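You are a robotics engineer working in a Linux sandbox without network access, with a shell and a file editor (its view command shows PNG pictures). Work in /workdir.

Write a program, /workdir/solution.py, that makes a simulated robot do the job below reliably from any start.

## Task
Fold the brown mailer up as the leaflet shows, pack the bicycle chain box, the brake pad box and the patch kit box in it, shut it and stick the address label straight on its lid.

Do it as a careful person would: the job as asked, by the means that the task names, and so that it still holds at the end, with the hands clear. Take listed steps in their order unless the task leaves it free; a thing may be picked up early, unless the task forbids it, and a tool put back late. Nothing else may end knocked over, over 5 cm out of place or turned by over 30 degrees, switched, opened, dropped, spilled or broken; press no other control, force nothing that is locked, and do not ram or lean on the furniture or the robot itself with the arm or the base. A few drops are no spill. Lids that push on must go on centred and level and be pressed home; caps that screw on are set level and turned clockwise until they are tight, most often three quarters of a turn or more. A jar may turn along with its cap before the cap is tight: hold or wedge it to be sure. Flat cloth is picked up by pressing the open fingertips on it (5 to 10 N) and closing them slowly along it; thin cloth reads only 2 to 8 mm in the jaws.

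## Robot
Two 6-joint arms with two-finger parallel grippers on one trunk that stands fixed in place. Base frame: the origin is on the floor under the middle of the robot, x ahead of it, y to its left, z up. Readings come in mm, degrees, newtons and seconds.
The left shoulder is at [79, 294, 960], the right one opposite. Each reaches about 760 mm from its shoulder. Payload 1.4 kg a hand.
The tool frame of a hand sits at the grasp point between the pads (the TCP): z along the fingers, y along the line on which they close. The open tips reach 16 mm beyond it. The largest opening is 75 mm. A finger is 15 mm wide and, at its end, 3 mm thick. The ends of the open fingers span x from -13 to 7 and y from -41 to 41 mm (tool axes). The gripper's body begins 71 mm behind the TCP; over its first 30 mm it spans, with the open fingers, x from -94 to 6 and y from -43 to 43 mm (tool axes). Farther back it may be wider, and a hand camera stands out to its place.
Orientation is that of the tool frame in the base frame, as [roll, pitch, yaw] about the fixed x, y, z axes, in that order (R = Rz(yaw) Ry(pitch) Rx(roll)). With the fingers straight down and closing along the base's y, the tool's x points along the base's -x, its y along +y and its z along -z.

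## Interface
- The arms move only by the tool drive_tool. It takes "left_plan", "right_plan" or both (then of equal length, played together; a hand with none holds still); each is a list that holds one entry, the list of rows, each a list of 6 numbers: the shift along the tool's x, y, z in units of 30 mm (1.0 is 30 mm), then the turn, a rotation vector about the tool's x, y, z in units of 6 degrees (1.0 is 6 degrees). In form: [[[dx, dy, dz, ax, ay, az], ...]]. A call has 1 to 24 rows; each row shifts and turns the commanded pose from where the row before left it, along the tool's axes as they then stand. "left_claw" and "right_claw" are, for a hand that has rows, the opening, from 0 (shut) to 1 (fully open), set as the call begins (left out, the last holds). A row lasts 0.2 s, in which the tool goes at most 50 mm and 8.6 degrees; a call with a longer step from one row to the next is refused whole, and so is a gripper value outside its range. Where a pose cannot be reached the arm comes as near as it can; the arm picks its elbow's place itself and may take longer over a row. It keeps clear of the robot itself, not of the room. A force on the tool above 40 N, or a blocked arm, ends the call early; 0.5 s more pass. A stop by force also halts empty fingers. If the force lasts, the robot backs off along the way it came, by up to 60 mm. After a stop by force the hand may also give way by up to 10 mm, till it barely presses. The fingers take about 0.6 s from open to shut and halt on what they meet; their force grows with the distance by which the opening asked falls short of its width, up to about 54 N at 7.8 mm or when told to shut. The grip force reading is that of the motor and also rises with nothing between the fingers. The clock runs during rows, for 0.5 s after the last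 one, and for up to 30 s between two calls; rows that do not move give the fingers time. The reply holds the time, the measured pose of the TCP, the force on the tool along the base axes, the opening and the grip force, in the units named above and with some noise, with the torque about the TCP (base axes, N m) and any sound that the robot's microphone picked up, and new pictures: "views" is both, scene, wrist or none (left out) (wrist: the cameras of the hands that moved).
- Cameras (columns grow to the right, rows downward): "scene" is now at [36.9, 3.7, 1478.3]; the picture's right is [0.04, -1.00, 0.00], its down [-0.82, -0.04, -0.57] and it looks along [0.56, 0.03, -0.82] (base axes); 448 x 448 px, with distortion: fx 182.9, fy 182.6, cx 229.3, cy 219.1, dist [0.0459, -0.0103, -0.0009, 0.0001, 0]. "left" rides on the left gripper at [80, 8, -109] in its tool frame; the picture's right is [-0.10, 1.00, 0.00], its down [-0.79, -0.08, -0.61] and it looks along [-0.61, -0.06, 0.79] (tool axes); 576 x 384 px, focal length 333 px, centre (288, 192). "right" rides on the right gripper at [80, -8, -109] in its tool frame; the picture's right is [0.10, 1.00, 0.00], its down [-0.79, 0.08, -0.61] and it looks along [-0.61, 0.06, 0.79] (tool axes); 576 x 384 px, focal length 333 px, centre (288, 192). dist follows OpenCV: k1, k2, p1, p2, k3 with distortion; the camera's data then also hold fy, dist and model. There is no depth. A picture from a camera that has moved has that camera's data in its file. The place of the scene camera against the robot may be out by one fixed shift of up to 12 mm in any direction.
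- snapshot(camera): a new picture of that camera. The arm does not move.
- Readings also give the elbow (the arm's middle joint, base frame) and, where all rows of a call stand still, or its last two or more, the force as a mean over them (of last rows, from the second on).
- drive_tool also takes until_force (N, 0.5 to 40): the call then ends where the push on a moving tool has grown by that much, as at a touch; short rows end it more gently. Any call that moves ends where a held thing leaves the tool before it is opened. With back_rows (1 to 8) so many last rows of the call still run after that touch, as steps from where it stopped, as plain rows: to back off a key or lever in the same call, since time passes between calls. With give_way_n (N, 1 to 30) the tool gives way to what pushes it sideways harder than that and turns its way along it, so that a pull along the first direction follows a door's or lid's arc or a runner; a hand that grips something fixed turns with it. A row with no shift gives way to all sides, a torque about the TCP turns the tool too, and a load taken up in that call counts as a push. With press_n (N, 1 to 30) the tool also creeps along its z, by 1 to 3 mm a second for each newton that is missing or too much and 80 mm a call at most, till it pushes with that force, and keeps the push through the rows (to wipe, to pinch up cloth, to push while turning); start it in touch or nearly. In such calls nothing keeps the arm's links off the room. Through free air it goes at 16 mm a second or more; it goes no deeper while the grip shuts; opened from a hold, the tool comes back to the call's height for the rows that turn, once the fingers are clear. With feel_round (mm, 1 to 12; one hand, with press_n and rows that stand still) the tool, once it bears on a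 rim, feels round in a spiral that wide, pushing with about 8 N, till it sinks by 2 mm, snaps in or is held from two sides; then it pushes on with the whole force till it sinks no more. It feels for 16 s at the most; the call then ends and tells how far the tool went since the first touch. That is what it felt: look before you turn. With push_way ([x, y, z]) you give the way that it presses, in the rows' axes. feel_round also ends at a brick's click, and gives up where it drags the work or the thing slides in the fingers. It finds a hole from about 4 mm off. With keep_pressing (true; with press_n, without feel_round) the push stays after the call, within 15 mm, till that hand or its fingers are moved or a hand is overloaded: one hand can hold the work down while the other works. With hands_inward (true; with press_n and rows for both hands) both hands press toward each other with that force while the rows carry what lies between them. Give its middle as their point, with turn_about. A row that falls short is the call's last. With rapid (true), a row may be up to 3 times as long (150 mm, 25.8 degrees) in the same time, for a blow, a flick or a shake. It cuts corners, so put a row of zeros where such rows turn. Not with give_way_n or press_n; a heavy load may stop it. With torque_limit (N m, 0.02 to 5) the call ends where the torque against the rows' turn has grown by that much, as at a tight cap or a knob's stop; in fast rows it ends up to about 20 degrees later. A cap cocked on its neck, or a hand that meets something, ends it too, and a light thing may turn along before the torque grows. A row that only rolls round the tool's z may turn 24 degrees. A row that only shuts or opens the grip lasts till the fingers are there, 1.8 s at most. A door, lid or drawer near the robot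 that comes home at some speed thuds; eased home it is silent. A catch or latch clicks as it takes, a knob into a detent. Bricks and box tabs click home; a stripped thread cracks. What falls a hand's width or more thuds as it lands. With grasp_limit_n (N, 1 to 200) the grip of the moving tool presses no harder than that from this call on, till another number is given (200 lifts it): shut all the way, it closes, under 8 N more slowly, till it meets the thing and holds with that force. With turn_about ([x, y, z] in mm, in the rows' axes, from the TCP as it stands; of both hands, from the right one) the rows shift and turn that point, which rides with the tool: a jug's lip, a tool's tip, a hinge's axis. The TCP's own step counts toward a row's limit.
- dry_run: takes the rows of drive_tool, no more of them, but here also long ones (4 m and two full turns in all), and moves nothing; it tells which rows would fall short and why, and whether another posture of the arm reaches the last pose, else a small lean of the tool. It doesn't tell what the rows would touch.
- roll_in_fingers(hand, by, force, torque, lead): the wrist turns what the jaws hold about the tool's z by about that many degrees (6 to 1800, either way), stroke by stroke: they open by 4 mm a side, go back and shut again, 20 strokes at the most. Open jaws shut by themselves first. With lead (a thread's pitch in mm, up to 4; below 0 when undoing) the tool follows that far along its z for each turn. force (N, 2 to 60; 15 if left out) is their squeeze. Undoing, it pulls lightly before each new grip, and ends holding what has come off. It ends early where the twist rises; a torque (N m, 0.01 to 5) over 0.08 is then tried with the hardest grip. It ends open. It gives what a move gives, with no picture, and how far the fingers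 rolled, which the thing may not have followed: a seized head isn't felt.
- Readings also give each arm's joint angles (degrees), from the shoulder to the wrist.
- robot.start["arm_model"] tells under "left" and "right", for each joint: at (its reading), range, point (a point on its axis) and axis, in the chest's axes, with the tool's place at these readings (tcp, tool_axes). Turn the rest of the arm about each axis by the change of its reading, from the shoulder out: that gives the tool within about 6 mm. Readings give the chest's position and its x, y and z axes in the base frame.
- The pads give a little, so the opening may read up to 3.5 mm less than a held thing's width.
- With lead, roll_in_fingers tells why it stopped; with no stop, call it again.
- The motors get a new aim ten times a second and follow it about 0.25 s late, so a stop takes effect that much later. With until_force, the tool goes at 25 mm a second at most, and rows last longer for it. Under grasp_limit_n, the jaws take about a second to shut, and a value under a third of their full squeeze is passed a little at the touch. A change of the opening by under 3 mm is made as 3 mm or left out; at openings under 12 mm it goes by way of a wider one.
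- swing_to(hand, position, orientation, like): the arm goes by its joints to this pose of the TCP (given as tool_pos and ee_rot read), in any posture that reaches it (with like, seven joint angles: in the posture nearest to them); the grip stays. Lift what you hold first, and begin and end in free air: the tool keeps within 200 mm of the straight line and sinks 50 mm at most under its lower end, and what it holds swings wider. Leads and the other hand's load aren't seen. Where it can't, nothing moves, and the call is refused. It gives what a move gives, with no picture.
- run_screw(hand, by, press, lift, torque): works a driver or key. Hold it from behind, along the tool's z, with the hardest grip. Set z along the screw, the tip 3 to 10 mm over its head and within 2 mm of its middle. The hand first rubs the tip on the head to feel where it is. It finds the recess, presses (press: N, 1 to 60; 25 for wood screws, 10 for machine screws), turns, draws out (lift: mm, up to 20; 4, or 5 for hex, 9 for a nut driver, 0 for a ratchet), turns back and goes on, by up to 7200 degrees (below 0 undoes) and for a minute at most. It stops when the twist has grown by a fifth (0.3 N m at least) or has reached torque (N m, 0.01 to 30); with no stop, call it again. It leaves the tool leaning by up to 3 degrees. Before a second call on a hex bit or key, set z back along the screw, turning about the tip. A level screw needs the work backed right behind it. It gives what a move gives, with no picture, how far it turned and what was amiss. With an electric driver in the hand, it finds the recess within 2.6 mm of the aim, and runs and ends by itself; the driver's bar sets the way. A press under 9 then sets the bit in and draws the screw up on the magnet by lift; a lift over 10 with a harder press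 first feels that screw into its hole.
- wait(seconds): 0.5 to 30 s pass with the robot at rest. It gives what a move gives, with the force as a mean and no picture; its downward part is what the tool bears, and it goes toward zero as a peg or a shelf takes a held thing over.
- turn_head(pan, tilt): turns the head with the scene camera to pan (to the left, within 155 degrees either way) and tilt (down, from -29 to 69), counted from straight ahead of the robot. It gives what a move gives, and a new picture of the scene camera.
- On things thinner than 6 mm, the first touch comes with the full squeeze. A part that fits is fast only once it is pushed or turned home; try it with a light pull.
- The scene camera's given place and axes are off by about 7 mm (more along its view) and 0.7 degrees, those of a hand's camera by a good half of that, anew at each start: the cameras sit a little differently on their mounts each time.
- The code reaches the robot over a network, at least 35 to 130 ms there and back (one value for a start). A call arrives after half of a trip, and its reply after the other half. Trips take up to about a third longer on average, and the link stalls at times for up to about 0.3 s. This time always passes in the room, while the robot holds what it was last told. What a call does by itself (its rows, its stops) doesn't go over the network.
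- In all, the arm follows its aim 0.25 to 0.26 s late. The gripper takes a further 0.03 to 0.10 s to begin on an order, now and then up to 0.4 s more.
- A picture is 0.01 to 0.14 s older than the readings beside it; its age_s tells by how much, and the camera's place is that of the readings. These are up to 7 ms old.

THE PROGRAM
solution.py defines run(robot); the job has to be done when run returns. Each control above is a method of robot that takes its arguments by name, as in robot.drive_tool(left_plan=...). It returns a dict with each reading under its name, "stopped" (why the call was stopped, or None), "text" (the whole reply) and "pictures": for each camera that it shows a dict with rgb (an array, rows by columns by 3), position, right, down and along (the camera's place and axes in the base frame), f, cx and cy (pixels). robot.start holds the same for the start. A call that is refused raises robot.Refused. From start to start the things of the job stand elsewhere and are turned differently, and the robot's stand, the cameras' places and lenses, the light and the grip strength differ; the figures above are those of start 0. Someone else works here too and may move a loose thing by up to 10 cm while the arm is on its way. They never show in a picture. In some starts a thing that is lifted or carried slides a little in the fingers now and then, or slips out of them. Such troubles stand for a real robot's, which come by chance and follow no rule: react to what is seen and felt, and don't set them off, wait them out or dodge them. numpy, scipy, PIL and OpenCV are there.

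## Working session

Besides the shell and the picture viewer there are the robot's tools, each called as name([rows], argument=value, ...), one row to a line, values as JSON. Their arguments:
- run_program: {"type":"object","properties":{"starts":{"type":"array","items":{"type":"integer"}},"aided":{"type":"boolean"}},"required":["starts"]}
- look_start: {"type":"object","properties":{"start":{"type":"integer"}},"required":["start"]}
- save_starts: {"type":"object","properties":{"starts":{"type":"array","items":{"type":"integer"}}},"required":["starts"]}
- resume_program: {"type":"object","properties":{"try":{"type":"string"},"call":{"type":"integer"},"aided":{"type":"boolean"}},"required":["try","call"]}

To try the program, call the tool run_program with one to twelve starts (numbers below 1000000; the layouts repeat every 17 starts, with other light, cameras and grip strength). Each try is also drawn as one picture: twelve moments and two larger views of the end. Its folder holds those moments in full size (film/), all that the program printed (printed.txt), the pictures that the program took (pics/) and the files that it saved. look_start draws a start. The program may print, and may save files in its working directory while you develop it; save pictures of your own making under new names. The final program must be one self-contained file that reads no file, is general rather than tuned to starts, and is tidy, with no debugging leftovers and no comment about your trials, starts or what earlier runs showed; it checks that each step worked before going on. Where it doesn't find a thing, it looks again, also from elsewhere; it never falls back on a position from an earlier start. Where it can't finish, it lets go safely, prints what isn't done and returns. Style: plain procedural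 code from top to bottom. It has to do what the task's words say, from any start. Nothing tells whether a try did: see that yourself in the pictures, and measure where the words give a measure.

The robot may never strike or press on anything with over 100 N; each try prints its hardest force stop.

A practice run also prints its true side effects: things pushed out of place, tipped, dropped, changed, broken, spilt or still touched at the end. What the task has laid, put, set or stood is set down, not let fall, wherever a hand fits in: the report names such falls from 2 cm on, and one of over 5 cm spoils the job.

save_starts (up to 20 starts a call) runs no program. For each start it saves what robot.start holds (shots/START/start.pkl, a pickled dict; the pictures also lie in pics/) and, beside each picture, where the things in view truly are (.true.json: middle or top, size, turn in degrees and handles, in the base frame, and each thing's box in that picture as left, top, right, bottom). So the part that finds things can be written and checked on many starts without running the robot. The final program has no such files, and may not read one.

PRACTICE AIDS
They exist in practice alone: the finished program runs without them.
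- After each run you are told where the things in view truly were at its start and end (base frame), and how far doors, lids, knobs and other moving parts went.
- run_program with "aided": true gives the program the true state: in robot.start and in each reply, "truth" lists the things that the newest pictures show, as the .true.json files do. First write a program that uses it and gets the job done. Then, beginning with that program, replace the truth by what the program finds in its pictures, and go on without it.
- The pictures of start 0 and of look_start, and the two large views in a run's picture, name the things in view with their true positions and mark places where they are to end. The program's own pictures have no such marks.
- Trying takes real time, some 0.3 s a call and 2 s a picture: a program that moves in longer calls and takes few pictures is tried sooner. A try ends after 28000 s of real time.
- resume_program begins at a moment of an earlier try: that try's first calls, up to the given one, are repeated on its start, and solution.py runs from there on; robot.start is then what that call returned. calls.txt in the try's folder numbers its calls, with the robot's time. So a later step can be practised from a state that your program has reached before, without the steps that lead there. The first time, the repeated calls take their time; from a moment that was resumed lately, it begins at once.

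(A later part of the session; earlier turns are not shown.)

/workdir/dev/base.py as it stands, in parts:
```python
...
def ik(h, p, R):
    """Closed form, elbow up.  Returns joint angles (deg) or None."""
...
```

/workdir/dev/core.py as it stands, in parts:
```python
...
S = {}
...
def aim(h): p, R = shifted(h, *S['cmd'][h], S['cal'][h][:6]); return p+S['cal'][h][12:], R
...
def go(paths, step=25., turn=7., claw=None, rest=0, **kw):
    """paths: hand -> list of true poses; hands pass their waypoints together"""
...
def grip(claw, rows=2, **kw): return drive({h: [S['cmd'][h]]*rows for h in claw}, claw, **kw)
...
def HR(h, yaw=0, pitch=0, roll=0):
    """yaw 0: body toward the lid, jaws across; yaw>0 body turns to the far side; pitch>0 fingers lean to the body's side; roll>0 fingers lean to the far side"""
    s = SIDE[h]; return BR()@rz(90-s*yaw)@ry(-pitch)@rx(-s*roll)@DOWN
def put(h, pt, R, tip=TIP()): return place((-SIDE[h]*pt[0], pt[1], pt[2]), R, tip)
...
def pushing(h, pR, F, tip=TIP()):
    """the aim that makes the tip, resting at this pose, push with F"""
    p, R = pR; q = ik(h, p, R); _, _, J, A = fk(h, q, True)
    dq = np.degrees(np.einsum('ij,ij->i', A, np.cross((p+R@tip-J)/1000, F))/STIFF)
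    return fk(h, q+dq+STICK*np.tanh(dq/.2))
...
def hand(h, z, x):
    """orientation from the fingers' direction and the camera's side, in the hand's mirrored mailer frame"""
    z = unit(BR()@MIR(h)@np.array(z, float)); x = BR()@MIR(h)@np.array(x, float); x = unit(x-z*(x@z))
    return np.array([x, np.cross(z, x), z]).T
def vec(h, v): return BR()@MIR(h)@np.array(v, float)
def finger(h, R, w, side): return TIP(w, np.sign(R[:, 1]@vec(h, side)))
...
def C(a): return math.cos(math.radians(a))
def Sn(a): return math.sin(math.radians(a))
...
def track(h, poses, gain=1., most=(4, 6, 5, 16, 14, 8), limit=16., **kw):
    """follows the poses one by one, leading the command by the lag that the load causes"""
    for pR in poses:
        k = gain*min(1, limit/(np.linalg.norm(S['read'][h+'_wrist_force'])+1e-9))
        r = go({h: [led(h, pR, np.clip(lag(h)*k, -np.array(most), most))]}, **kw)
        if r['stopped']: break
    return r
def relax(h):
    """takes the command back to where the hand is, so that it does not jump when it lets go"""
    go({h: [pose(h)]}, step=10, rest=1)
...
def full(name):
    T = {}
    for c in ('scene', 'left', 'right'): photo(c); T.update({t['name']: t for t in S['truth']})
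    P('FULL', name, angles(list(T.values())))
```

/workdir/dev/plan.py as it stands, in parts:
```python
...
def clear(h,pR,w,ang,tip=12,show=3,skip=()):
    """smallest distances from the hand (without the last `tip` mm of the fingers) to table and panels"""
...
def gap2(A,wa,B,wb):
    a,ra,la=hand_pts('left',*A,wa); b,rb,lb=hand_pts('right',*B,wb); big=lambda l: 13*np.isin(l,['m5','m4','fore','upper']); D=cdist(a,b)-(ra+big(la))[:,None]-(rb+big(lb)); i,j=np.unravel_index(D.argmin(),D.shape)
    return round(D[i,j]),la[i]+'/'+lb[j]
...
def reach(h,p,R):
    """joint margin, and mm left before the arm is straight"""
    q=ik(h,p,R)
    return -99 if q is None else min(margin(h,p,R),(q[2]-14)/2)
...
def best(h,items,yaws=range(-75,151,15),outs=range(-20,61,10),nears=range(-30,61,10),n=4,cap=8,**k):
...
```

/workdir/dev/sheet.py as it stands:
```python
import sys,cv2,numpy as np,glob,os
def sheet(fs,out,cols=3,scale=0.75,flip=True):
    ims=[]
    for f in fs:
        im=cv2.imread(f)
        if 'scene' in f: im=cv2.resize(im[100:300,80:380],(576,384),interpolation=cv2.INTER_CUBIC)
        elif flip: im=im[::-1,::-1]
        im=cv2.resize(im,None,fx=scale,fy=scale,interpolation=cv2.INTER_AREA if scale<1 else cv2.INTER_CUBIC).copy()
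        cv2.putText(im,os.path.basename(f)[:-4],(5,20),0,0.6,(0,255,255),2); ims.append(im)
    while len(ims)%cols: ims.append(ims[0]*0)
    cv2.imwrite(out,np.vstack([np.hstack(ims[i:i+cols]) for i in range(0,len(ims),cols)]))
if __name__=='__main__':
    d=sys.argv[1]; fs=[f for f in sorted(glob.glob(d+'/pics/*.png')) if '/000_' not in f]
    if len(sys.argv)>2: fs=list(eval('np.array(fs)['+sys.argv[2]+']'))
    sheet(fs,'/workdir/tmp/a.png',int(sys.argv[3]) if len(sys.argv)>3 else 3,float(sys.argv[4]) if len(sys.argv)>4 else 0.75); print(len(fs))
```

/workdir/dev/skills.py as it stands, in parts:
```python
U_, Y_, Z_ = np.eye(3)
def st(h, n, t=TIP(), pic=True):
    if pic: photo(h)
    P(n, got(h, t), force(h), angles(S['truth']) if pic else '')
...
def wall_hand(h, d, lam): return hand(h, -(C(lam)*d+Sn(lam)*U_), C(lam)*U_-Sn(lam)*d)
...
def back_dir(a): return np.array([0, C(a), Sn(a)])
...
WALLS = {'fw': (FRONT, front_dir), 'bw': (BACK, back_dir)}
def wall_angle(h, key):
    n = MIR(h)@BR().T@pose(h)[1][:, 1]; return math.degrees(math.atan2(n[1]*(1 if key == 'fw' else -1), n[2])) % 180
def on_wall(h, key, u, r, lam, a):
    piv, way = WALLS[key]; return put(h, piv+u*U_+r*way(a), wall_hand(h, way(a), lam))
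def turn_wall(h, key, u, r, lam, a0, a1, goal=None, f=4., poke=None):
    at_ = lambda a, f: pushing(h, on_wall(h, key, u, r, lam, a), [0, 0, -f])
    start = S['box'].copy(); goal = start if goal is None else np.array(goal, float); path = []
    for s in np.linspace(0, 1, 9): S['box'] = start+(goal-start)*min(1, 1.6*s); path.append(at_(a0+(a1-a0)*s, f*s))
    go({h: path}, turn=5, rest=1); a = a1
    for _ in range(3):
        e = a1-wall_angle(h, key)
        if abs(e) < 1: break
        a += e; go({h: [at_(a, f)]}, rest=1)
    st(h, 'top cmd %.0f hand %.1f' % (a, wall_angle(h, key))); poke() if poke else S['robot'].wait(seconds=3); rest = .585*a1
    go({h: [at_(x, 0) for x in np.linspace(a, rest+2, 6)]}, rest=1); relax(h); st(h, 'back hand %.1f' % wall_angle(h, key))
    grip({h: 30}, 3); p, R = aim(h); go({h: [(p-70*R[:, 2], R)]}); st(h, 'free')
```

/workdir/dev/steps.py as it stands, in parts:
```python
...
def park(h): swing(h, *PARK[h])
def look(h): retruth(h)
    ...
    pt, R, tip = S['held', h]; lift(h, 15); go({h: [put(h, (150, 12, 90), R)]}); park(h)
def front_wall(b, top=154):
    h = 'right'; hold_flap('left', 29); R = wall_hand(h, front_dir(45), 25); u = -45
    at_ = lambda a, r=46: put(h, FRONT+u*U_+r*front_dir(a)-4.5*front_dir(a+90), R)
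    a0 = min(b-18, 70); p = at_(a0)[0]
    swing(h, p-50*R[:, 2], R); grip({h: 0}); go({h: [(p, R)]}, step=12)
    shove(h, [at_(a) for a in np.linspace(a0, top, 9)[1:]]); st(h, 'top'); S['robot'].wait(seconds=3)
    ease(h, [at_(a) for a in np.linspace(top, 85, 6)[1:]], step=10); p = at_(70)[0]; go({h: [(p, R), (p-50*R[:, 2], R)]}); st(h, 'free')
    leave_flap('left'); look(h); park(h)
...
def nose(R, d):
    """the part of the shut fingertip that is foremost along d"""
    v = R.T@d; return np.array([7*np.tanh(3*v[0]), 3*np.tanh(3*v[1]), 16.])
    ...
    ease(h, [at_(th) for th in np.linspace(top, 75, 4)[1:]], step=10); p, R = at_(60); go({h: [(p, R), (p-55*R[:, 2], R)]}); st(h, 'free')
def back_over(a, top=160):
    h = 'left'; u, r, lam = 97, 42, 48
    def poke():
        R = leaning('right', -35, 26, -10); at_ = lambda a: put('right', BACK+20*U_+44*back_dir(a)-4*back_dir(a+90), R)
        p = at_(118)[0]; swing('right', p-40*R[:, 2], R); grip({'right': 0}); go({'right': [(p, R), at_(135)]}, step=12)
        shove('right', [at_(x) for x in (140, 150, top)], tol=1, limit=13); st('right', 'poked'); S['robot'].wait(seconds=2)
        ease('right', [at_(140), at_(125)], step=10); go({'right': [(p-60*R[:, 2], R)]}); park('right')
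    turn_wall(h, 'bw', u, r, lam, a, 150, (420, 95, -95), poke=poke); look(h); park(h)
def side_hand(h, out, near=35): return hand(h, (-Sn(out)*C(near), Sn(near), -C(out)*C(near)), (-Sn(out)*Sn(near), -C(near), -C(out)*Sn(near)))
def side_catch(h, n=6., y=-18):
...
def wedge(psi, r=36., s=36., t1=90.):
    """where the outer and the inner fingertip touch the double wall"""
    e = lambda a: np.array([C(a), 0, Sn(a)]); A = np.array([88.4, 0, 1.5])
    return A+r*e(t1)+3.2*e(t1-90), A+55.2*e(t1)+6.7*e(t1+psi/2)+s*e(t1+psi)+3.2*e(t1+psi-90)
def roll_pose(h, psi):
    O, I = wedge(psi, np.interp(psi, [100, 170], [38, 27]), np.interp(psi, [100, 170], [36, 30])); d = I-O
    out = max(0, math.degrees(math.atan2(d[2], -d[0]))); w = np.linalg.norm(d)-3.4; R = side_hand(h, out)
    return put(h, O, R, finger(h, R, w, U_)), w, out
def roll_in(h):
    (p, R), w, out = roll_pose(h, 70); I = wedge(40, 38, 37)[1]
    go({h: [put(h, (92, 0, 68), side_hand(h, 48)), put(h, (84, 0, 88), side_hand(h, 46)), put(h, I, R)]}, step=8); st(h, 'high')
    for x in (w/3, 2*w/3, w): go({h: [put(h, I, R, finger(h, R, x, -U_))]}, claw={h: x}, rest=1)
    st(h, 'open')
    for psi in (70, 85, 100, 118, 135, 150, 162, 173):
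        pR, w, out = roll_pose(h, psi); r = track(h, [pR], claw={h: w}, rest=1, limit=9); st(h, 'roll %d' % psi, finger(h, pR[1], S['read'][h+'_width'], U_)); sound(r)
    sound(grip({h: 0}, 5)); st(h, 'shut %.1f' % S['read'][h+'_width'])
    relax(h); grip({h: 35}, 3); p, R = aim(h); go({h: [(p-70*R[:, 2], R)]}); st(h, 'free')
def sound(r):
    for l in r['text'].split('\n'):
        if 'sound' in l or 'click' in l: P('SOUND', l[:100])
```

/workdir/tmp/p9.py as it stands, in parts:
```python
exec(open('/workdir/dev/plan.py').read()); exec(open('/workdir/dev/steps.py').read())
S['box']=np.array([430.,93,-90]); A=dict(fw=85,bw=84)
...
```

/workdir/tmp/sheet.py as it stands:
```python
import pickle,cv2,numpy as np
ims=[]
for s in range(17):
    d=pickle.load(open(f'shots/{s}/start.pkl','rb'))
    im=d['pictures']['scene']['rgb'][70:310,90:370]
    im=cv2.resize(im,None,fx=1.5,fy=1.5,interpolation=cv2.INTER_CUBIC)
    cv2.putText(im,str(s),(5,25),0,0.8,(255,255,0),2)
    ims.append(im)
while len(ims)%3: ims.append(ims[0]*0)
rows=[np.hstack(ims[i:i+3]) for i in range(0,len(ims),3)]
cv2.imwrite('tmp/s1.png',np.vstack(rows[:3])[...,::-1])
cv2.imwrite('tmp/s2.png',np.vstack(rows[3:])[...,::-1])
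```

```bash
cd /workdir; cat dev/plan.py dev/vis.py; cat dev/e28.py; cat runs/042_start12/out.txt; ls runs | tail -5; ls runs/042_start12 runs/042_start12/pics | head -60
```

```text
import sys
for f in ('base','vis','core','mailer'): exec(open(f'/workdir/dev/{f}.py').read())
S['box']=np.array([430.,0,-90]); S['cal']={h:np.zeros(15) for h in HANDS}; S['out']=sys.stdout
def _finger():
    out=[]
    for z in np.r_[np.arange(16,-42,-3.),-42,-52,-62]:
        x0=np.interp(-z,[-16,0,20,33,42],[-6,-19,-47,-70,-95]); t=np.interp(-z,[-16,42,62],[3,22,25])
        for x in np.linspace(x0,7,max(3,int((7-x0)/5))): out+=[(x,0,z),(x,t,z)]
        for y in np.linspace(0,t,4)[1:-1]: out+=[(x0,y,z),(7,y,z)]
    return np.array(out)
FING=_finger()
BODY=np.array([(x,y,z) for x in np.linspace(-95,8,11) for y in np.linspace(-43,43,9) for z in (-62,-76,-90) if z==-62 or abs(y)==43 or x in(-95,8)])
def hand_pts(h,p,R,w):
    """points, radii, labels in the world"""
    L=[FING*[1,s,1]+[0,s*w/2,0] for s in(-1,1)]+[BODY,np.array([(-44,0,z) for z in range(-100,-200,-15)]),np.array([(86,8*SIDE[h],-118)])]
    pts=[p+a@R.T for a in L]; rad=[0,0,0,29,17]; lab=['f-','f+','body','cyl','cam']
    q=ik(h,p,R)
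    if q is not None:
        _,_,J,A=fk(h,q,True); d=unit(np.cross(J[4]-J[3],A[3])); d=d*np.sign(d@(J[3]-J[2])) if 0 else -A[4]*(1 if h=='left' else -1)*-1
        d=A[4]*np.sign(A[4]@np.cross(J[4]-J[3],A[3]))
        t=np.linspace(0,1,8)[:,None]
        pts+=[J[4]+d*np.array([[45],[60],[78]]),J[3]+(J[4]-J[3])*t[:4],J[2]+(J[3]-J[2])*t,J[1]+(J[2]-J[1])*t]; rad+=[36,38,38,45]; lab+=['m5','m4','fore','upper']
    return np.vstack(pts),np.repeat(rad,[len(a) for a in pts]).astype(float),np.repeat(lab,[len(a) for a in pts])
def poly_dist(P,poly):
    poly=np.array(poly,float); a=poly; b=np.roll(poly,-1,0); e=b-a; d=P[:,None,:2]-a
    t=np.clip((d*e).sum(2)/((e*e).sum(1)+1e-9),0,1); dist=np.linalg.norm(d-t[...,None]*e,axis=2).min(1)
    ins=((((a[:,1]>P[:,None,1])!=(b[:,1]>P[:,None,1]))&(P[:,None,0]<a[:,0]+e[:,0]*d[...,1]/(e[:,1]+1e-12))).sum(1)%2)==1
    return np.hypot(np.where(ins,0,dist),P[:,2])
def clear(h,pR,w,ang,tip=12,show=3,skip=()):
    """smallest distances from the hand (without the last `tip` mm of the fingers) to table and panels"""
    pts,rad,lab=hand_pts(h,*pR,w); loc=(pts-pR[0])@pR[1]; m=loc[:,2]<=16-tip
    Rm,tm=box_frame(); Q=((pts-tm)@Rm+[0,0,CARD])[m]; rad,lab=rad[m],lab[m]; out=[]
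    d=Q[:,2]-rad; out.append((d.min(),'table',lab[d.argmin()]))
    for n,(R,t) in frames(ang).items():
        if n in skip: continue
        d=poly_dist((Q-t)@R,PANELS[n][3])-1.5-rad; out.append((d.min(),n,lab[d.argmin()]))
    out.sort(); return out if show is None else ' '.join('%s/%s %.0f'%(b,c,a) for a,b,c in out[:show])
from scipy.spatial.distance import cdist
def gap2(A,wa,B,wb):
    a,ra,la=hand_pts('left',*A,wa); b,rb,lb=hand_pts('right',*B,wb); big=lambda l: 13*np.isin(l,['m5','m4','fore','upper']); D=cdist(a,b)-(ra+big(la))[:,None]-(rb+big(lb)); i,j=np.unravel_index(D.argmin(),D.shape)
    return round(D[i,j]),la[i]+'/'+lb[j]
import itertools
BOXES=[np.array([425.,20,-90]),np.array([425.,70,-90])]
def reach(h,p,R):
    """joint margin, and mm left before the arm is straight"""
    q=ik(h,p,R)
    return -99 if q is None else min(margin(h,p,R),(q[2]-14)/2)
def on(panel,ang,pt,side=0):
    """mailer coordinates of a flat point of a panel; side +1 = inner (upper) face"""
    R,t=frames(ang)[panel]; return R@np.array([pt[0],pt[1],side*1.5])+t
def search(h,items,w=0,tip=None,yaws=range(-75,151,15),pitches=range(-30,61,10),rolls=range(-45,61,15),others=(),n=5,cap=12,trim=12,skip=()):
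    """items: (point in mirrored coords, angles); others: functions giving (pose,width) of the other hand"""
    tip=TIP() if tip is None else tip; out=[]
    for o in itertools.product(yaws,pitches,rolls):
        m=99
        for b in BOXES:
            S['box']=b; R=HR(h,*o); m=min([m]+[reach(h,*put(h,pt,R,tip)) for pt,a in items])
        if m<4: continue
        c=99;g=99; S['box']=BOXES[0]; R=HR(h,*o)
        for pt,a in items:
            r=clear(h,put(h,pt,R,tip),w,a,trim,None,skip)[0]
            if r[0]<c: c,cw=r[0],r[1]+'/'+r[2]
            if c<-1: break
        if c<-1: continue
        for b in BOXES:
            S['box']=b; R=HR(h,*o)
            for f in others:
                for pt,a in items[::max(1,len(items)-1)]:
                    A=(put(h,pt,R,tip),w); B=f(); g=min(g,gap2(*A,*B)[0] if h=='left' else gap2(*B,*A)[0])
        out.append((min(c,cap)+min(m,15)/5+min(g-10,30)/4*(1 if g>10 else 4),o,round(m),round(c,1),cw,g))
    out.sort(reverse=True); S['box']=BOXES[0]
    for r in out[:n]: print('  ',r[1:])
exec(open('/workdir/dev/skills.py').read())
def score(h,pt,o,a,w=0,tip=None,other=None,trim=12,skip=(),boxes=None,tipf=None):
    """(clearance, what, reach, gap)"""
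    boxes=boxes or BOXES; m=99; g=99
    for b in boxes:
        S['box']=b; R=leaning(h,*o); t=tipf(R) if tipf else TIP() if tip is None else tip; pR=put(h,pt,R,t); m=min(m,reach(h,*pR))
        if m<0: return -99,'',m,0
    a2={(k if k in PANELS else k):v for k,v in a.items()}
    c=clear(h,pR,w,a2,trim,None,skip)[0]
    if other and c[0]>-1:
        for b in boxes:
            S['box']=b; R=leaning(h,*o); A=(put(h,pt,R,t),w); B=other(); g=min(g,gap2(*A,*B)[0] if h=='left' else gap2(*B,*A)[0])
    return round(c[0],1),c[1]+'/'+c[2],round(m),g
def best(h,items,yaws=range(-75,151,15),outs=range(-20,61,10),nears=range(-30,61,10),n=4,cap=8,**k):
    out=[]
    for o in itertools.product(yaws,outs,nears):
        if np.hypot(*o[1:])>66: continue
        rs=[]
        for pt,a in items:
            r=score(h,pt,o,a,**k); rs.append(r)
            if r[0]<-.5: break
        c=min(rs); m=min(r[2] for r in rs); g=min(r[3] for r in rs)
        if c[0]>-.5 and m>=3: out.append((min(c[0],cap)+min(m,15)/5+min(g-10,30)/6*(1 if g>10 else 6)-np.hypot(*o[1:])/100,o,c[:2],m,g))
    out.sort(reverse=True)
    for r in out[:n]: print('  ',r[1:])
    return out
from scipy.ndimage import map_coordinates
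HALF = [(0,-93.5),(5,-94.8),(8.7,-98.5),(10,-103.6),(85,-103.6),(85,-101.6),(104,-100.6),(129.5,-85.6),(129.5,-56),(127,-52.5),(129.5,-50.4),(143.3,-50.4),(143.3,-46.4),(203,-43.7),
        (203,-9),(205.5,-8),(205.5,8),(203,9),(203,43.9),(143.3,46.6),(143.3,50.6),(129.5,50.6),(127,52.5),(129.5,56),(129.5,85.8),(104,100.8),(85,101.8),(80,104),(80,106.5),(90.5,109.7),(101.8,117),(113.3,131.6),
        (122.8,147),(122.8,175.8),(77,191.3),(77,198.3),(72.5,198.3),(72.5,225),(70,235),(63,243.3),(50,247.2),(0,247.2)]
OUTLINE = np.array(HALF + [(-x, y) for x, y in HALF[-2:0:-1]], float)*1.004
def samples(poly, step=5., trim=2., least=9.):
    P, N = [], []
    for a, b in zip(poly, np.roll(poly, -1, 0)):
        l = np.linalg.norm(b-a)
        if l < least: continue
        t = (b-a)/l
        for s in np.linspace(trim, l-trim, max(2, int(l/step))):
            P.append(a+s*t); N.append([t[1], -t[0]])
    return np.array(P), np.array(N)
def cam_of(pic): return np.array([pic['right'], pic['down'], pic['along']]).T, np.array(pic['position'], float)
def project(pic, R, c, W):
    C = (W-c)@R; z = np.maximum(C[:, 2:], 1.); x = C[:, :2]/z
    if 'dist' in pic:
        k1, k2, p1, p2, k3 = pic['dist']; r2 = np.minimum((x*x).sum(1), 4); u, v = x.T; g = 1+r2*(k1+r2*(k2+r2*k3))
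        x = np.c_[u*g+2*p1*u*v+p2*(r2+2*u*u), v*g+p1*(r2+2*v*v)+2*p2*u*v]
    return x*[pic['f'], pic.get('fy', pic['f'])]+[pic['cx']-.5, pic['cy']-.5]
def at(img, uv): return map_coordinates(img, [uv[..., 1], uv[..., 0]], order=1, mode='nearest')
def brownness(pic):
    a = cv2.GaussianBlur(pic['rgb'].astype(np.float32), (0, 0), 0.6)
    return (a[..., 0]-a[..., 2])/(a.sum(2)+30)
def free_mask(pic):
    dark = (cv2.GaussianBlur(pic['rgb'].max(2), (0, 0), 1) < 75).astype(np.uint8)
    dark = cv2.morphologyEx(dark, cv2.MORPH_OPEN, np.ones((5, 5)))
    return cv2.erode(1-dark, np.ones((9, 9)), borderValue=0).astype(np.float32)
def fit_flat(pic, R, c, Rm, tm):
    """camera pose from the flat outline"""
    B = brownness(pic); ok = free_mask(pic)
    lift = lambda Q: np.c_[Q, np.zeros(len(Q))]@Rm.T+tm
    P, N = samples(OUTLINE); drop = 1.6*(((((c-tm)@Rm)[:2]-P)*N).sum(1) > 0)[:, None]*Rm[:, 2]
    W = lift(P)-drop; W2 = lift(P+N)-drop
    lo, hi = np.percentile(B[ok > 0], [20, 85]); M = np.clip((B-(lo+hi)/2)/(hi-lo)*4, -1, 1)*ok
    Wi, Wo = lift(P-4*N), lift(P+4*N)
    Ms = cv2.GaussianBlur(M, (0, 0), 2); best = None
    for roll in (-6, -3, 0, 3, 6):
        R1 = R@rz(roll); ui, uo = project(pic, R1, c, Wi), project(pic, R1, c, Wo)
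        g = np.arange(-48, 49, 3.); D = np.stack(np.meshgrid(g, g), -1).reshape(-1, 1, 2)
        f = lambda u: map_coordinates(Ms, [u[..., 1], u[..., 0]], order=0, cval=0)
        sc = (f(ui+D)-f(uo+D)).sum(1); k = sc.argmax()
        if best is None or sc[k] > best[0]: best = sc[k], R1@Rot.from_rotvec([D[k, 0, 1]/pic['f'], -D[k, 0, 0]/pic['f'], 0]).as_matrix()
    R = best[1]
    for rng in (16, 10, 6, 4, 3):
        u = project(pic, R, c, W); t = project(pic, R, c, lift(P+N[:, ::-1]*[-1, 1])-drop)-u; n = np.c_[t[:, 1], -t[:, 0]]; n /= np.linalg.norm(n, axis=1)[:, None]+1e-9
        n *= np.sign((n*(project(pic, R, c, W2)-u)).sum(1))[:, None]
        s = np.arange(-rng-2, rng+2.1, 0.5); uv = u[:, None]+n[:, None]*s[None, :, None]
        v = at(B, uv); good = at(ok, uv) > .99
        d = (v[:, :-6]-v[:, 6:])*(good[:, :-6] & good[:, 6:]); ss = s[3:-3]; k = np.clip(d.argmax(1), 2, len(ss)-3); i = np.arange(len(k))
        w = np.stack([np.maximum(d[i, k+j]-.6*d[i, k], 0) for j in range(-2, 3)], 1); off = ss[k]+(w@np.arange(-1, 1.1, .5))/(w.sum(1)+1e-9)
        m = (d[i, k] > .35*(hi-lo)) & good[i, k] & good[i, k+6]
        if m.sum() < 20: return None
        tgt = u+n*off[:, None]
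        res = lambda x: ((project(pic, R@Rot.from_rotvec(x[:3]).as_matrix(), c+x[3:], W[m])-tgt[m])*n[m]).sum(1)
        sol = least_squares(lambda x: np.r_[res(x), x[:3]*5, x[3:]/60], np.zeros(6), loss='cauchy', f_scale=rng/5, x_scale=[.003]*3+[1]*3)
        R = R@Rot.from_rotvec(sol.x[:3]).as_matrix(); c = c+sol.x[3:]; e = res(sol.x)
    J = sol.jac; cov = np.linalg.inv(J.T@J)*1.0
    return R, c, e, P[m], N[m], tgt[m], n[m], cov
MOUNT = {'left': (np.array([80, 8, -110.]), Rot.from_matrix([[-0.0978, -0.7869, -0.6092], [0.9952, -0.0771, -0.0601], [0.0004, -0.6122, 0.7907]]).as_matrix()),
         'right': (np.array([80, -8, -110.]), Rot.from_matrix([[0.0971, -0.7869, -0.6094], [0.9953, 0.0771, 0.0591], [0.0005, -0.6123, 0.7907]]).as_matrix())}
def tip_points(width): return np.array([[7.3, s*(width/2+2.2), 10.] for s in (-1, 1)])
def find_tips(pic, h, width):
    g = pic['rgb'].astype(np.float32).mean(2); out = []
    guess = project(pic, MOUNT[h][1], MOUNT[h][0], tip_points(width))
    for s, (u0, v0) in zip((-1, 1), guess):
        u0, v0 = int(u0), int(v0); w = cv2.resize(g[v0-30:v0+50, u0-45:u0+45], None, fx=4, fy=4, interpolation=cv2.INTER_LINEAR)
        bg, fg = np.median(w[:60]), np.percentile(w[240:], 10)
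        if bg < fg+60: return None
        dark = cv2.morphologyEx((w < (bg+fg)/2).astype(np.uint8), cv2.MORPH_OPEN, np.ones((9, 9)))
        n, lab = cv2.connectedComponents(dark); k = np.bincount(lab[-1][lab[-1] > 0], minlength=2).argmax()
        m = lab == k; top = np.nonzero(m.sum(1) >= 10)[0]
        if k == 0 or top[0] < 20 or top[0] > 230: return None
        row = np.nonzero(m[top[0]+12])[0]
        if not 20 < len(row) < 55: return None
        u = row[0]-.5 if s < 0 else row[-1]+.5
        out.append([u0-45+(u+.5)/4-.5, v0-30+(top[0]+12)/4-.5])
    return np.array(out)
def main(robot):
    again(robot,'032_start12',100)
    S['box']=np.array([392.8,34.6,-67.2]); back_over(52); mark('back')
    front_wall(true('fw')); full('front'); mark('front')
    hold_flap('left',28); mark('held')
    ear('right','bw',true('bw')); full('be'); ear('right','fw',true('fw')); look('right'); full('ears'); mark('ears')
    side_catch('right'); mark('caught'); side_up('right'); full('sideup'); mark('sideup')
    if true('row') > 50: roll_in('right'); full('rolled'); mark('rolled')
high [73.9 -0.5 83.7] [-1.4 -0.3  0.4] lbe=-1 lfe=-14 liw=1 low=3 lwt=1 rbe=90 rfe=90 riw=21 row=90 rwt=22 B[419  95 756] -92 t3
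open [84.2  1.3 76.5] [-0.6  1.1 -1.6] lbe=-1 lfe=-14 liw=1 lwt=1 rbe=89 rfe=89 riw=22 row=89 rwt=20 B[419  95 752] -92 t0
roll 70 [91.7  1.4 44.3] [-3.3  1.2 -2.6] lbe=-1 lfe=-14 liw=1 lwt=1 rbe=92 rfe=92 riw=32 row=91 rwt=29 B[419  95 751] -92 t0
roll 85 [89.8  2.1 40.2] [-1.6  1.  -2.1] lbe=-1 lfe=-14 liw=1 lwt=1 rbe=100 rfe=105 riw=36 row=93 rwt=43 B[419  95 751] -92 t0
roll 100 [91.1  2.1 41.7] [-1.6  1.2 -2.6] lbe=-1 lfe=-14 liw=1 lwt=1 rbe=100 rfe=102 riw=38 row=92 rwt=56 B[419  95 751] -92 t0
roll 118 [90.2  2.1 41.7] [-1.9  1.1 -2.4] lbe=-1 lfe=-14 liw=1 lwt=1 rbe=99 rfe=95 riw=44 row=91 rwt=64 B[419  95 751] -92 t0
roll 135 [89.7  2.2 37. ] [-1.4  0.1 -4.2] lbe=-1 lfe=-14 liw=1 lwt=1 rbe=100 rfe=96 riw=63 row=91 rwt=68 B[419  95 751] -92 t0
roll 150 [91.5  0.7 30.7] [-2.   1.5 -2.5] lbe=-1 lfe=-14 liw=1 lwt=1 rbe=89 rfe=89 riw=89 row=88 rwt=63 B[419  95 751] -92 t0
roll 162 [90.5  0.6 30.5] [-2.4  1.1 -3.8] lbe=-1 lfe=-14 liw=1 lwt=1 rbe=89 rfe=89 riw=106 row=89 rwt=59 B[419  95 751] -92 t0
STOP stopped in row 2 (right hand): the held thing left the tool; the commanded pose is now the measured one
roll 173 [89.4  3.2 31.4] [-0.7 -0.6  0.7] lbe=-1 lfe=-14 liw=1 lwt=1 rbe=90 rfe=90 riw=122 row=90 rwt=49 B[420  96 752] -92 t0
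shut 8.0 [83.2  1.9 30.5] [ 0.4 -1.   0. ] lbe=-1 lfe=-14 liw=1 lwt=1 rbe=90 rfe=90 riw=123 row=90 rwt=56 B[420  96 752] -92 t0
free [ 84.1 -38.7  85.4] [ 2.7 -0.9  1.4] lbe=-1 lfe=-14 liw=1 lwt=1 rbe=75 rfe=78 riw=70 row=52 rwt=34 B[414  94 751] -95 t0
FULL rolled lbe=-1 lfe=-14 liw=1 lwt=1 rbe=75 rfe=78 riw=70 row=52 rwt=34 B[414  94 751] -95 t0
MARK rolled 259
038_start12
039_start12
040_start12
041_start12
042_start12
runs/042_start12:
calls.txt
film
film.png
log.pkl
out.txt
pics
printed.txt
solution.py
states.pkl

runs/042_start12/pics:
268_right.json
268_right.png
270_right.json
270_right.png
274_right.json
274_right.png
277_right.json
277_right.png
279_right.json
279_right.png
281_right.json
281_right.png
283_right.json
283_right.png
285_right.json
285_right.png
287_right.json
287_right.png
289_right.json
289_right.png
291_right.json
291_right.png
293_right.json
293_right.png
297_right.json
297_right.png
298_scene.json
298_scene.png
299_left.json
299_left.png
300_right.json
300_right.png
```

View /workdir/start0/pics/000_scene.png

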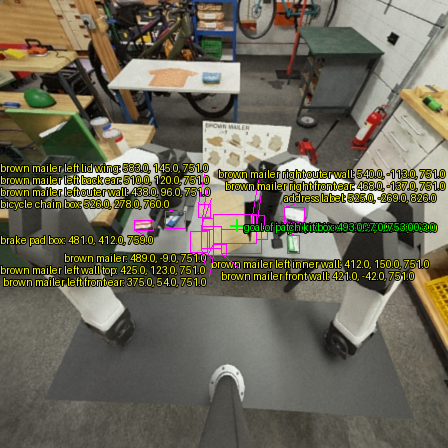

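```bash
cd /workdir; python3 dev/sheet.py runs/042_start12 '-10:' 4 0.6; cat runs/042_start12/printed.txt | tail -30; tail -5 runs/042_start12/calls.txt
```

```text
10
255 319.0 s drive_tool
256 319.1 s snapshot
257 319.2 s snapshot
258 319.3 s snapshot
259 319.4 s snapshot
```

View /workdir/tmp/a.png

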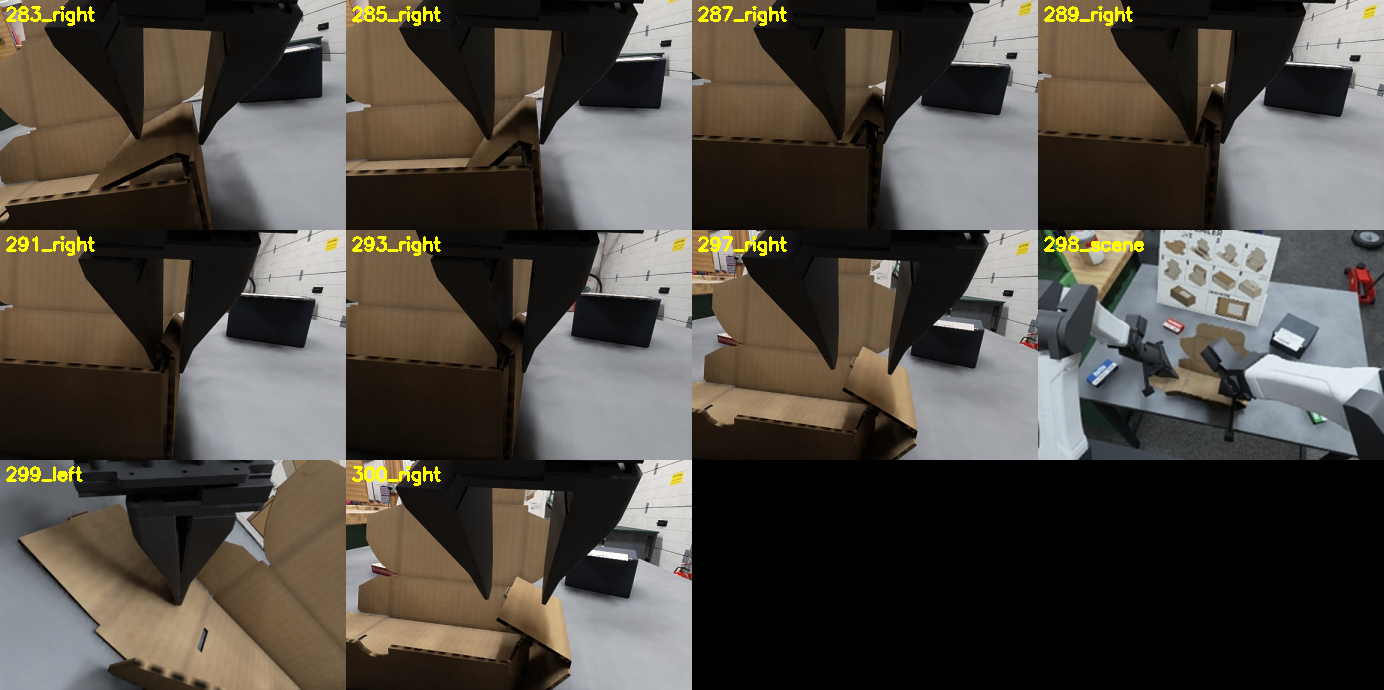

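```bash
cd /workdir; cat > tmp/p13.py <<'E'
exec(open('dev/plan.py').read()); exec(open('dev/steps.py').read())
B=[np.array([422.,95,-92])]; S['box']=B[0]
hold=lambda: (put('left',(114,12,3),HR('left',-30,0,38)),0)
def A(a): return dict(bw=a,fw=85,rbe=80,rfe=80,row=52,rwt=25,riw=25)
pt=lambda a,u,r: BACK+u*U_+r*back_dir(a)-4.5*back_dir(a+90)
for u,r in((72,42),(68,75)):
    print(u,r); best('right',[(pt(a,u,r),A(a)) for a in (74,96)],other=hold,boxes=B,nears=range(-50,21,10),outs=range(0,61,10))
E
python3 tmp/p13.py
```

```text
72 42
68 75
```

```bash
cd /workdir; cat >> tmp/p13.py <<'E'
print('----')
for u,r in((112,112),(108,100)):
    print(u,r); best('right',[(pt(a,u,r),A(a)) for a in (74,96)],other=hold,boxes=B,nears=range(-50,21,10),outs=range(0,66,10))
print('skip'); best('right',[(pt(a,72,42),A(a)) for a in (74,96)],other=hold,boxes=B,nears=range(-50,21,10),outs=range(0,66,10),skip=('rlw',))
print('ear top'); best('right',[((88,25,50),A(85))],other=hold,boxes=B,nears=range(-20,41,10),outs=range(0,66,10))
E
python3 tmp/p13.py | sed -n '/----/,$p'
```

```text
----
112 112
   ((0, 40, 10), (np.float64(0.0), 'rlw/f-'), 31, 99)
   ((15, 50, 0), (np.float64(-0.2), 'rlw/f-'), 26, 99)
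   ((90, 60, 10), (np.float64(-0.1), 'rlw/f-'), 40, 99)
   ((45, 60, 10), (np.float64(-0.1), 'rlw/f+'), 38, 99)
108 100
skip
ear top
   ((90, 0, 20), (np.float64(9.6), 'rbe/f-'), 29, 99)
   ((90, 0, 30), (np.float64(10.7), 'rbe/f+'), 35, 99)
   ((75, 0, 30), (np.float64(9.8), 'rbe/f+'), 34, 99)
   ((105, 0, 40), (np.float64(10.0), 'riw/body'), 41, 99)
```

```bash
cd /workdir; python3 - <<'E'
import re
s=open('dev/skills.py').read()
a=s.index('def on_wall'); 
s=s[:a]+'''def on_wall(h, key, u, r, lam, a):
    piv, way = WALLS[key]; e = np.interp(a, [125, 160], [0, -28]); out = C(e)*U_+Sn(e)*way(a+90); d = way(a)
    return put(h, piv+85*U_+(u-85)*out+r*d, hand(h, -(C(lam)*d+Sn(lam)*out), C(lam)*out-Sn(lam)*d))
def turn_wall(h, key, u, r, lam, a0, a1, goal=None, f=4.):
    at_ = lambda a, f: pushing(h, on_wall(h, key, u, r, lam, a), [0, 0, -f])
    start = S['box'].copy(); goal = start if goal is None else np.array(goal, float); path = []
    for s in np.linspace(0, 1, 11): S['box'] = start+(goal-start)*min(1, 1.6*s); path.append(at_(a0+(a1-a0)*s, f*s*s))
    go({h: path}, turn=5, rest=1); a = a1
    for _ in range(3):
        e = a1-wall_angle(h, key)
        if abs(e) < 1.5: break
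        a += e; go({h: [at_(a, f)]}, rest=1)
    st(h, 'top cmd %.0f hand %.1f' % (a, wall_angle(h, key))); S['robot'].wait(seconds=3); rest = .585*a1
    if a1 > 100: full('top')
    go({h: [at_(x, 0) for x in np.linspace(a, rest+2, 6)]}, rest=1); relax(h); st(h, 'back hand %.1f' % wall_angle(h, key))
    grip({h: 30}, 3); p, R = aim(h); go({h: [(p-70*R[:, 2], R)]}); st(h, 'free')
'''
open('dev/skills.py','w').write(s)
s=open('dev/steps.py').read()
a=s.index('def back_over'); b=s.index('def side_hand')
s=s[:a]+'''def back_over(a, top=163):
    turn_wall('left', 'bw', 97, 42, 48, a, top, (420, 95, -95), 11); look('left'); park('left')
'''+s[b:]
a=s.index('def roll_pose'); b=s.index('def sound')
s=s[:a]+'''def roll_pose(h, psi):
    O, I = wedge(psi, 38, np.interp(psi, [70, 110, 178], [36, 33, 47])); O[2] = min(O[2], I[2]); d = I-O
    out = math.degrees(math.atan2(d[2], -d[0])); w = np.linalg.norm(d)-3.4; R = side_hand(h, out)
    return put(h, O, R, finger(h, R, w, U_)), w, out
def roll_in(h):
    (p, R), w, out = roll_pose(h, 70); I = wedge(40, 38, 37)[1]
    go({h: [put(h, (92, 0, 68), side_hand(h, 48)), put(h, (84, 0, 88), side_hand(h, 46)), put(h, I, R)]}, step=8)
    for x in (w/3, 2*w/3, w): go({h: [put(h, I, R, finger(h, R, x, -U_))]}, claw={h: x}, rest=1)
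    for psi in (70, 85, 100, 118, 135, 150, 162, 171, 178):
        pR, w, out = roll_pose(h, psi); r = track(h, [pR], claw={h: w}, rest=1, limit=9); sound(r)
        if psi > 100: st(h, 'roll %d' % psi, finger(h, pR[1], S['read'][h+'_width'], U_))
    sound(grip({h: 6}, 5)); st(h, 'squeeze %.1f' % S['read'][h+'_width']); full('squeezed')
    relax(h); grip({h: 35}, 3); p, R = aim(h); go({h: [(p-70*R[:, 2], R)]}); st(h, 'free')
'''+s[b:]
s=s.replace('def front_wall(b, top=154)','def front_wall(b, top=160)')
open('dev/steps.py','w').write(s)
E
cat > tmp/p13.py <<'E'
exec(open('dev/plan.py').read()); exec(open('dev/steps.py').read())
S['box']=np.array([420.,95,-95])
for a in (120,135,150,163,172):
    pR=on_wall('left','bw',97,42,48,a); print(a,round(reach('left',*pR)),ik('left',*pR),clear('left',pR,3,dict(bw=min(a,163),fw=50,lbe=np.interp(a,[125,160],[0,-28])),skip=('lbe',)))
for psi in (100,135,162,178):
    pR,w,o=roll_pose('right',psi); print(psi,round(w),round(o),round(reach('right',*pR)),clear('right',pR,w,dict(bw=88,fw=88,rbe=90,rfe=90,row=90,rwt=psi/2,riw=psi/2)))
E
python3 tmp/p13.py
```

```text
120 21 [ -0.3  28.8 128.2  -1.6  39.6 -97.2] llw/f+ -0 l/f+ 0 tf/f+ 3
135 9 [  -0.6   29.   138.   -17.9   39.5 -108.9] llw/f- -1 l/f+ -1 tf/f+ 2
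150 -6 [   0.2   31.3  144.8  -31.4   42.8 -124. ] llw/f+ -1 l/f+ -0 tf/f+ 3
163 -14 [   1.3   38.2  150.9  -52.1   46.4 -132. ] llw/f- -1 lfe/f- -1 fw/f- -1
172 -14 [   1.1   50.6  153.   -76.    45.8 -131.7] table/body -10 llw/f+ -1 l/f+ -1
100 43 24 52 row/f- 4 riw/f+ 6 rwt/f- 7
135 35 0 40 row/f- 0 rwt/f- 0 rfe/f- 3
162 23 0 42 row/f- -0 rwt/f- 0 riw/f+ 3
178 11 0 43 row/f- -0 rwt/f- 0 riw/f+ 0
```

```bash
cd /workdir; cat > tmp/p13.py <<'E'
exec(open('dev/plan.py').read()); exec(open('dev/steps.py').read())
S['box']=np.array([420.,95,-95])
def at_(a,ah,lam,u=66,r=45):
    R=wall_hand('left',back_dir(ah),lam); n=back_dir(a+90)
    return put('left',BACK+u*U_+r*back_dir(a)-1.5*n,R,nose(R,vec('left',n)))
for ah,lam in((40,48),(35,55),(45,55),(45,40),(30,60)):
    pR=at_(64,ah,lam); q=at_(78,ah,lam); print(ah,lam,round(reach('left',*pR)),clear('left',pR,0,dict(bw=76,fw=50),trim if 0 else 12),'|',clear('left',q,0,dict(bw=78,fw=50)),'|',round(reach('left',pR[0]-50*pR[1][:,2],pR[1])))
for a,ah,lam in((100,60,48),(130,80,42),(160,95,35),(160,80,35)):
    pR=at_(a,ah,lam); print(a,round(reach('left',*pR)),clear('left',pR,0,dict(bw=a,fw=50,lbe=np.interp(a,[130,160],[0,-30]))))
for o in((-30,0,38),(-30,0,45),(-15,0,45),(0,0,45)):
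  for pt in((114,-12,3),(118,-15,3)):
    H=put('right',pt,HR('right',*o)); print(o,pt,round(reach('right',*H)),[clear('right',H,0,dict(bw=a,fw=50,rbe=np.interp(a,[130,160],[0,-30])),show=2,skip=('row','rwt','riw','table')) for a in(110,135,160)],gap2(at_(160,95,35),0,H,0))
E
sed -i 's/trim if 0 else 12/12/' tmp/p13.py; python3 tmp/p13.py
```

```text
40 48 -99 llw/body 7 bw/f- 10 l/f- 10 | llw/body 1 l/f- 2 bw/f- 2 | -99
35 55 -99 llw/body 10 bw/f- 11 l/f- 11 | bw/f- 2 l/f- 2 llw/f- 3 | -99
45 55 -99 llw/body 2 bw/f- 9 l/f- 9 | llw/body -1 bw/f- 0 l/f- 0 | -99
45 40 -99 llw/body 4 bw/f- 10 l/f- 10 | llw/body -1 l/f- 2 bw/f- 2 | -99
30 60 -99 bw/f- 10 l/f- 11 lbe/f- 12 | bw/f- 2 l/f- 2 llw/f- 3 | -99
100 -99 l/f- 2 bw/f- 2 llw/body 2
130 31 l/f- 5 bw/f- 5 llw/f- 5
160 36 bw/f- 8 l/f- 9 llw/f- 9
160 35 bw/f- 8 l/f- 9 llw/f- 11
(-30, 0, 38) (114, -12, 3) 49 ['table/f- 10 rlw/body 19', 'rlw/body 5 table/f- 10', 'rlw/f+ 5 table/f- 10'] (142, 'f-/body')
(-30, 0, 38) (118, -15, 3) 48 ['table/f- 10 rfe/f- 21', 'rlw/body 7 table/f- 10', 'rlw/f+ 6 table/f- 10'] (146, 'f-/body')
(-30, 0, 45) (114, -12, 3) 44 ['table/f- 8 rfe/f- 21', 'rlw/body 8 table/f- 8', 'rlw/f+ 6 table/f- 8'] (152, 'f-/body')
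(-30, 0, 45) (118, -15, 3) 43 ['table/f- 8 rfe/f- 20', 'table/f- 8 rlw/body 11', 'rlw/f+ 8 table/f- 8'] (156, 'f-/body')
(-15, 0, 45) (114, -12, 3) 53 ['table/f- 8 rbe/f+ 12', 'rbe/f+ 6 table/f- 8', 'table/f- 8 rlw/f+ 9'] (156, 'f-/body')
(-15, 0, 45) (118, -15, 3) 52 ['table/f- 8 rbe/f+ 17', 'table/f- 8 rbe/f+ 11', 'table/f- 8 rlw/f+ 11'] (160, 'f-/body')
(0, 0, 45) (114, -12, 3) 47 ['rbe/f+ 1 table/f- 8', 'rbe/f+ -1 table/f- 8', 'rbe/f+ 1 table/f- 8'] (158, 'f-/body')
(0, 0, 45) (118, -15, 3) 48 ['rbe/f+ 5 table/f- 8', 'rbe/f+ 2 table/f- 8', 'rbe/f+ 5 table/f- 8'] (162, 'f-/body')
```

```bash
cd /workdir; cat > tmp/p13.py <<'E'
exec(open('dev/plan.py').read()); exec(open('dev/steps.py').read())
def ow(a,e,lam,u=97,r=42,h='left'):
    piv, way = WALLS['bw']; out = C(e)*U_+Sn(e)*way(a+90); d = way(a)
    return put(h, piv+85*U_+(u-85)*out+r*d, hand(h, -(C(lam)*d+Sn(lam)*out), C(lam)*out-Sn(lam)*d))
for box in((420,95,-95),(420,95,-110),(420,95,-75),(420,40,-95),(420,130,-100)):
  S['box']=np.array(box,float)
  for a,e,lam in((150,-25,48),(158,-30,48),(158,-30,60),(158,-45,60),(158,-30,72)):
    pR=ow(a,e,lam); print(box,a,e,lam,round(reach('left',*pR)),round(ik('left',*pR)[5]),clear('left',pR,3,dict(bw=a,fw=45,lbe=e),skip=('lbe','llw','l','tf'),show=2))
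def at_(a,ah,lam,u=66,r=45):
    R=wall_hand('left',back_dir(ah),lam); n=back_dir(a+90)
    return put('left',BACK+u*U_+r*back_dir(a)-1.5*n,R,nose(R,vec('left',n)))
for box in((385,35,-67),(385,95,-67),(400,95,-75),(420,95,-70),(420,95,-60)):
    S['box']=np.array(box,float); pR=at_(64,40,50); print(box,round(reach('left',*pR)),round(reach('left',pR[0]-50*pR[1][:,2],pR[1])))
E
python3 tmp/p13.py
```

```text
(420, 95, -95) 150 -25 48 -11 -129 bw/f- 12 lfe/f- 13
(420, 95, -95) 158 -30 48 -16 -134 lfe/f- -1 fw/f- 3
(420, 95, -95) 158 -30 60 -32 -150 lfe/f- 7 bw/f+ 15
(420, 95, -95) 158 -45 60 -39 -157 lfe/f- 14 bw/f- 15
(420, 95, -95) 158 -30 72 -53 -171 bw/f- 18 low/f- 19
(420, 95, -110) 150 -25 48 -36 -154 bw/f- 12 lfe/f- 13
(420, 95, -110) 158 -30 48 -40 -158 lfe/f- -1 fw/f- 3
(420, 95, -110) 158 -30 60 -59 -177 lfe/f- 7 bw/f+ 15
(420, 95, -110) 158 -45 60 -60 -178 lfe/f- 14 bw/f- 15
(420, 95, -110) 158 -30 72 -48 166 bw/f- 18 low/f- 19
(420, 95, -75) 150 -25 48 14 -101 bw/f+ 11 lfe/f- 13
(420, 95, -75) 158 -30 48 11 -107 lfe/f- -1 fw/f- 3
(420, 95, -75) 158 -30 60 1 -117 lfe/f- 7 bw/f- 15
(420, 95, -75) 158 -45 60 -9 -127 lfe/f- 14 bw/f+ 15
(420, 95, -75) 158 -30 72 -13 -131 bw/f- 18 low/f- 19
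(420, 40, -95) 150 -25 48 1 -117 bw/f- 12 lfe/f- 13
(420, 40, -95) 158 -30 48 -5 -123 lfe/f- -1 fw/f- 3
(420, 40, -95) 158 -30 60 -17 -135 lfe/f- 7 bw/f+ 15
(420, 40, -95) 158 -45 60 -27 -145 lfe/f- 14 bw/f- 15
(420, 40, -95) 158 -30 72 -36 -154 bw/f- 18 low/f- 19
(420, 130, -100) 150 -25 48 -29 -147 bw/f+ 11 lfe/f- 13
(420, 130, -100) 158 -30 48 -33 -151 lfe/f- -1 fw/f- 3
(420, 130, -100) 158 -30 60 -52 -170 lfe/f- 7 bw/f- 15
(420, 130, -100) 158 -45 60 -55 -173 lfe/f- 14 bw/f- 15
(420, 130, -100) 158 -30 72 -53 171 bw/f- 18 low/f- 19
(385, 35, -67) 23 16
(385, 95, -67) 16 -1
(400, 95, -75) -10 -99
(420, 95, -70) -2 -99
(420, 95, -60) 24 9
```

```bash
cd /workdir; cat > tmp/p13.py <<'E'
exec(open('dev/plan.py').read()); exec(open('dev/steps.py').read())
def ow(a,e,lam,u=97,r=42,h='left'):
    piv, way = WALLS['bw']; out = C(e)*U_+Sn(e)*way(a+90); d = way(a)
    return put(h, piv+85*U_+(u-85)*out+r*d, hand(h, -(C(lam)*d+Sn(lam)*out), C(lam)*out-Sn(lam)*d))
for lam in (48,54,60):
  for box,a,e in(((392,35,-67),52,0),((392,35,-67),60,0),((405,70,-66),160,-30),((405,70,-66),160,-38),((420,95,-92),92,0)):
    S['box']=np.array(box,float); pR=ow(a,e,lam); print(lam,box,a,e,round(reach('left',*pR)),round(reach('left',pR[0]-50*pR[1][:,2],pR[1])),round(ik('left',*pR)[5]),clear('left',pR,3 if a>70 else 40,dict(bw=a,fw=45,lbe=e),skip=('lbe','llw','l','tf','bw') if a>70 else (),show=2))
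E
python3 tmp/p13.py; grep -h "top cmd\|back hand\|poked\|^free\|^down" runs/041_start12/out.txt runs/032_start12/out.txt | head
```

```text
48 (392, 35, -67) 52 0 30 27 -52 llw/body 1 tf/body 17
48 (392, 35, -67) 60 0 33 34 -49 llw/body 1 tf/body 17
48 (405, 70, -66) 160 -30 7 -2 -91 lfe/f- -1 fw/f- 0
48 (405, 70, -66) 160 -38 11 2 -96 lfe/f- -1 fw/f- 1
48 (420, 95, -92) 92 0 26 18 -92 low/f- 43 table/f- 46
54 (392, 35, -67) 52 0 26 27 -48 llw/body 5 lbe/f- 18
54 (392, 35, -67) 60 0 29 29 -46 llw/body 5 lbe/f- 18
54 (405, 70, -66) 160 -30 8 -3 -95 lfe/f- -1 fw/f- 10
54 (405, 70, -66) 160 -38 10 2 -100 lfe/f- -0 fw/f- 11
54 (420, 95, -92) 92 0 22 12 -96 table/cam 36 low/f- 42
60 (392, 35, -67) 52 0 21 22 -43 table/cam 7 llw/body 12
60 (392, 35, -67) 60 0 24 24 -41 table/cam 10 llw/body 12
60 (405, 70, -66) 160 -30 8 -2 -98 lfe/f- 3 low/f- 19
60 (405, 70, -66) 160 -38 11 4 -104 lfe/f- 6 fw/f- 22
60 (420, 95, -92) 92 0 17 5 -101 table/cam 19 low/f- 40
top cmd 150 hand 149.3 [85.3  8.  31.8] [  0.3   2.2 -12.4] bw=139 fw=46 l=4 lbe=-8 liw=1 llw=2 low=6 lwt=1 B[403  78 770] -92 t9
poked [19.2 12.  21.5] [-4.3 -5.6 -5.8] bw=140 fw=43 l=4 lbe=-6 liw=1 llw=2 low=5 lwt=1 rbe=-12 B[395  81 759] -95 t5
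back hand 89.9 [96.2 50.3 45.8] [ 0.4  0.8 -0.4] bw=90 fw=43 lbe=-1 liw=1 low=1 lwt=1 B[415  95 752] -93 t0
free [147.   46.7  84.8] [2.4 3.6 1.6] bw=82 fw=43 lbe=-1 liw=1 lwt=1 B[415  95 751] -93 t0
free [ -25.  -100.3   74. ] [ 2.9 -0.3  1.4] bw=82 fw=88 lbe=-1 lfe=-14 liw=1 lwt=1 rfe=-14 B[419  95 752] -92 t0
free [149.   29.5  46.5] [1.1 0.1 0.9] lbe=-1 lfe=-14 liw=1 lwt=1 rbe=75 B[419  94 752] -92 t0
free [149.2 -32.4  43.6] [ 1.9 -0.9  0.4] lbe=-1 lfe=-14 liw=1 lwt=1 rbe=75 rfe=74 rwt=1 B[419  95 752] -92 t0
free [ 74.9 -25.4 109.5] [ 2.1 -2.3 -0.6] lbe=-1 lfe=-14 liw=1 lwt=1 rfe=78 riw=17 row=53 rwt=41 B[419  95 752] -92 t0
down [ 54.  -46.9  36.8] [ 0.1  0.8 -2.5] bw=51 fw=61 l=1 low=1 row=1 B[392  41 757] -67 t6
top cmd 87 hand 85.3 [ 53.2 -43.4  27.4] [ 0.1  1.2 -2.2] bw=51 fw=84 l=1 low=1 row=1 B[389  40 752] -68 t0
```

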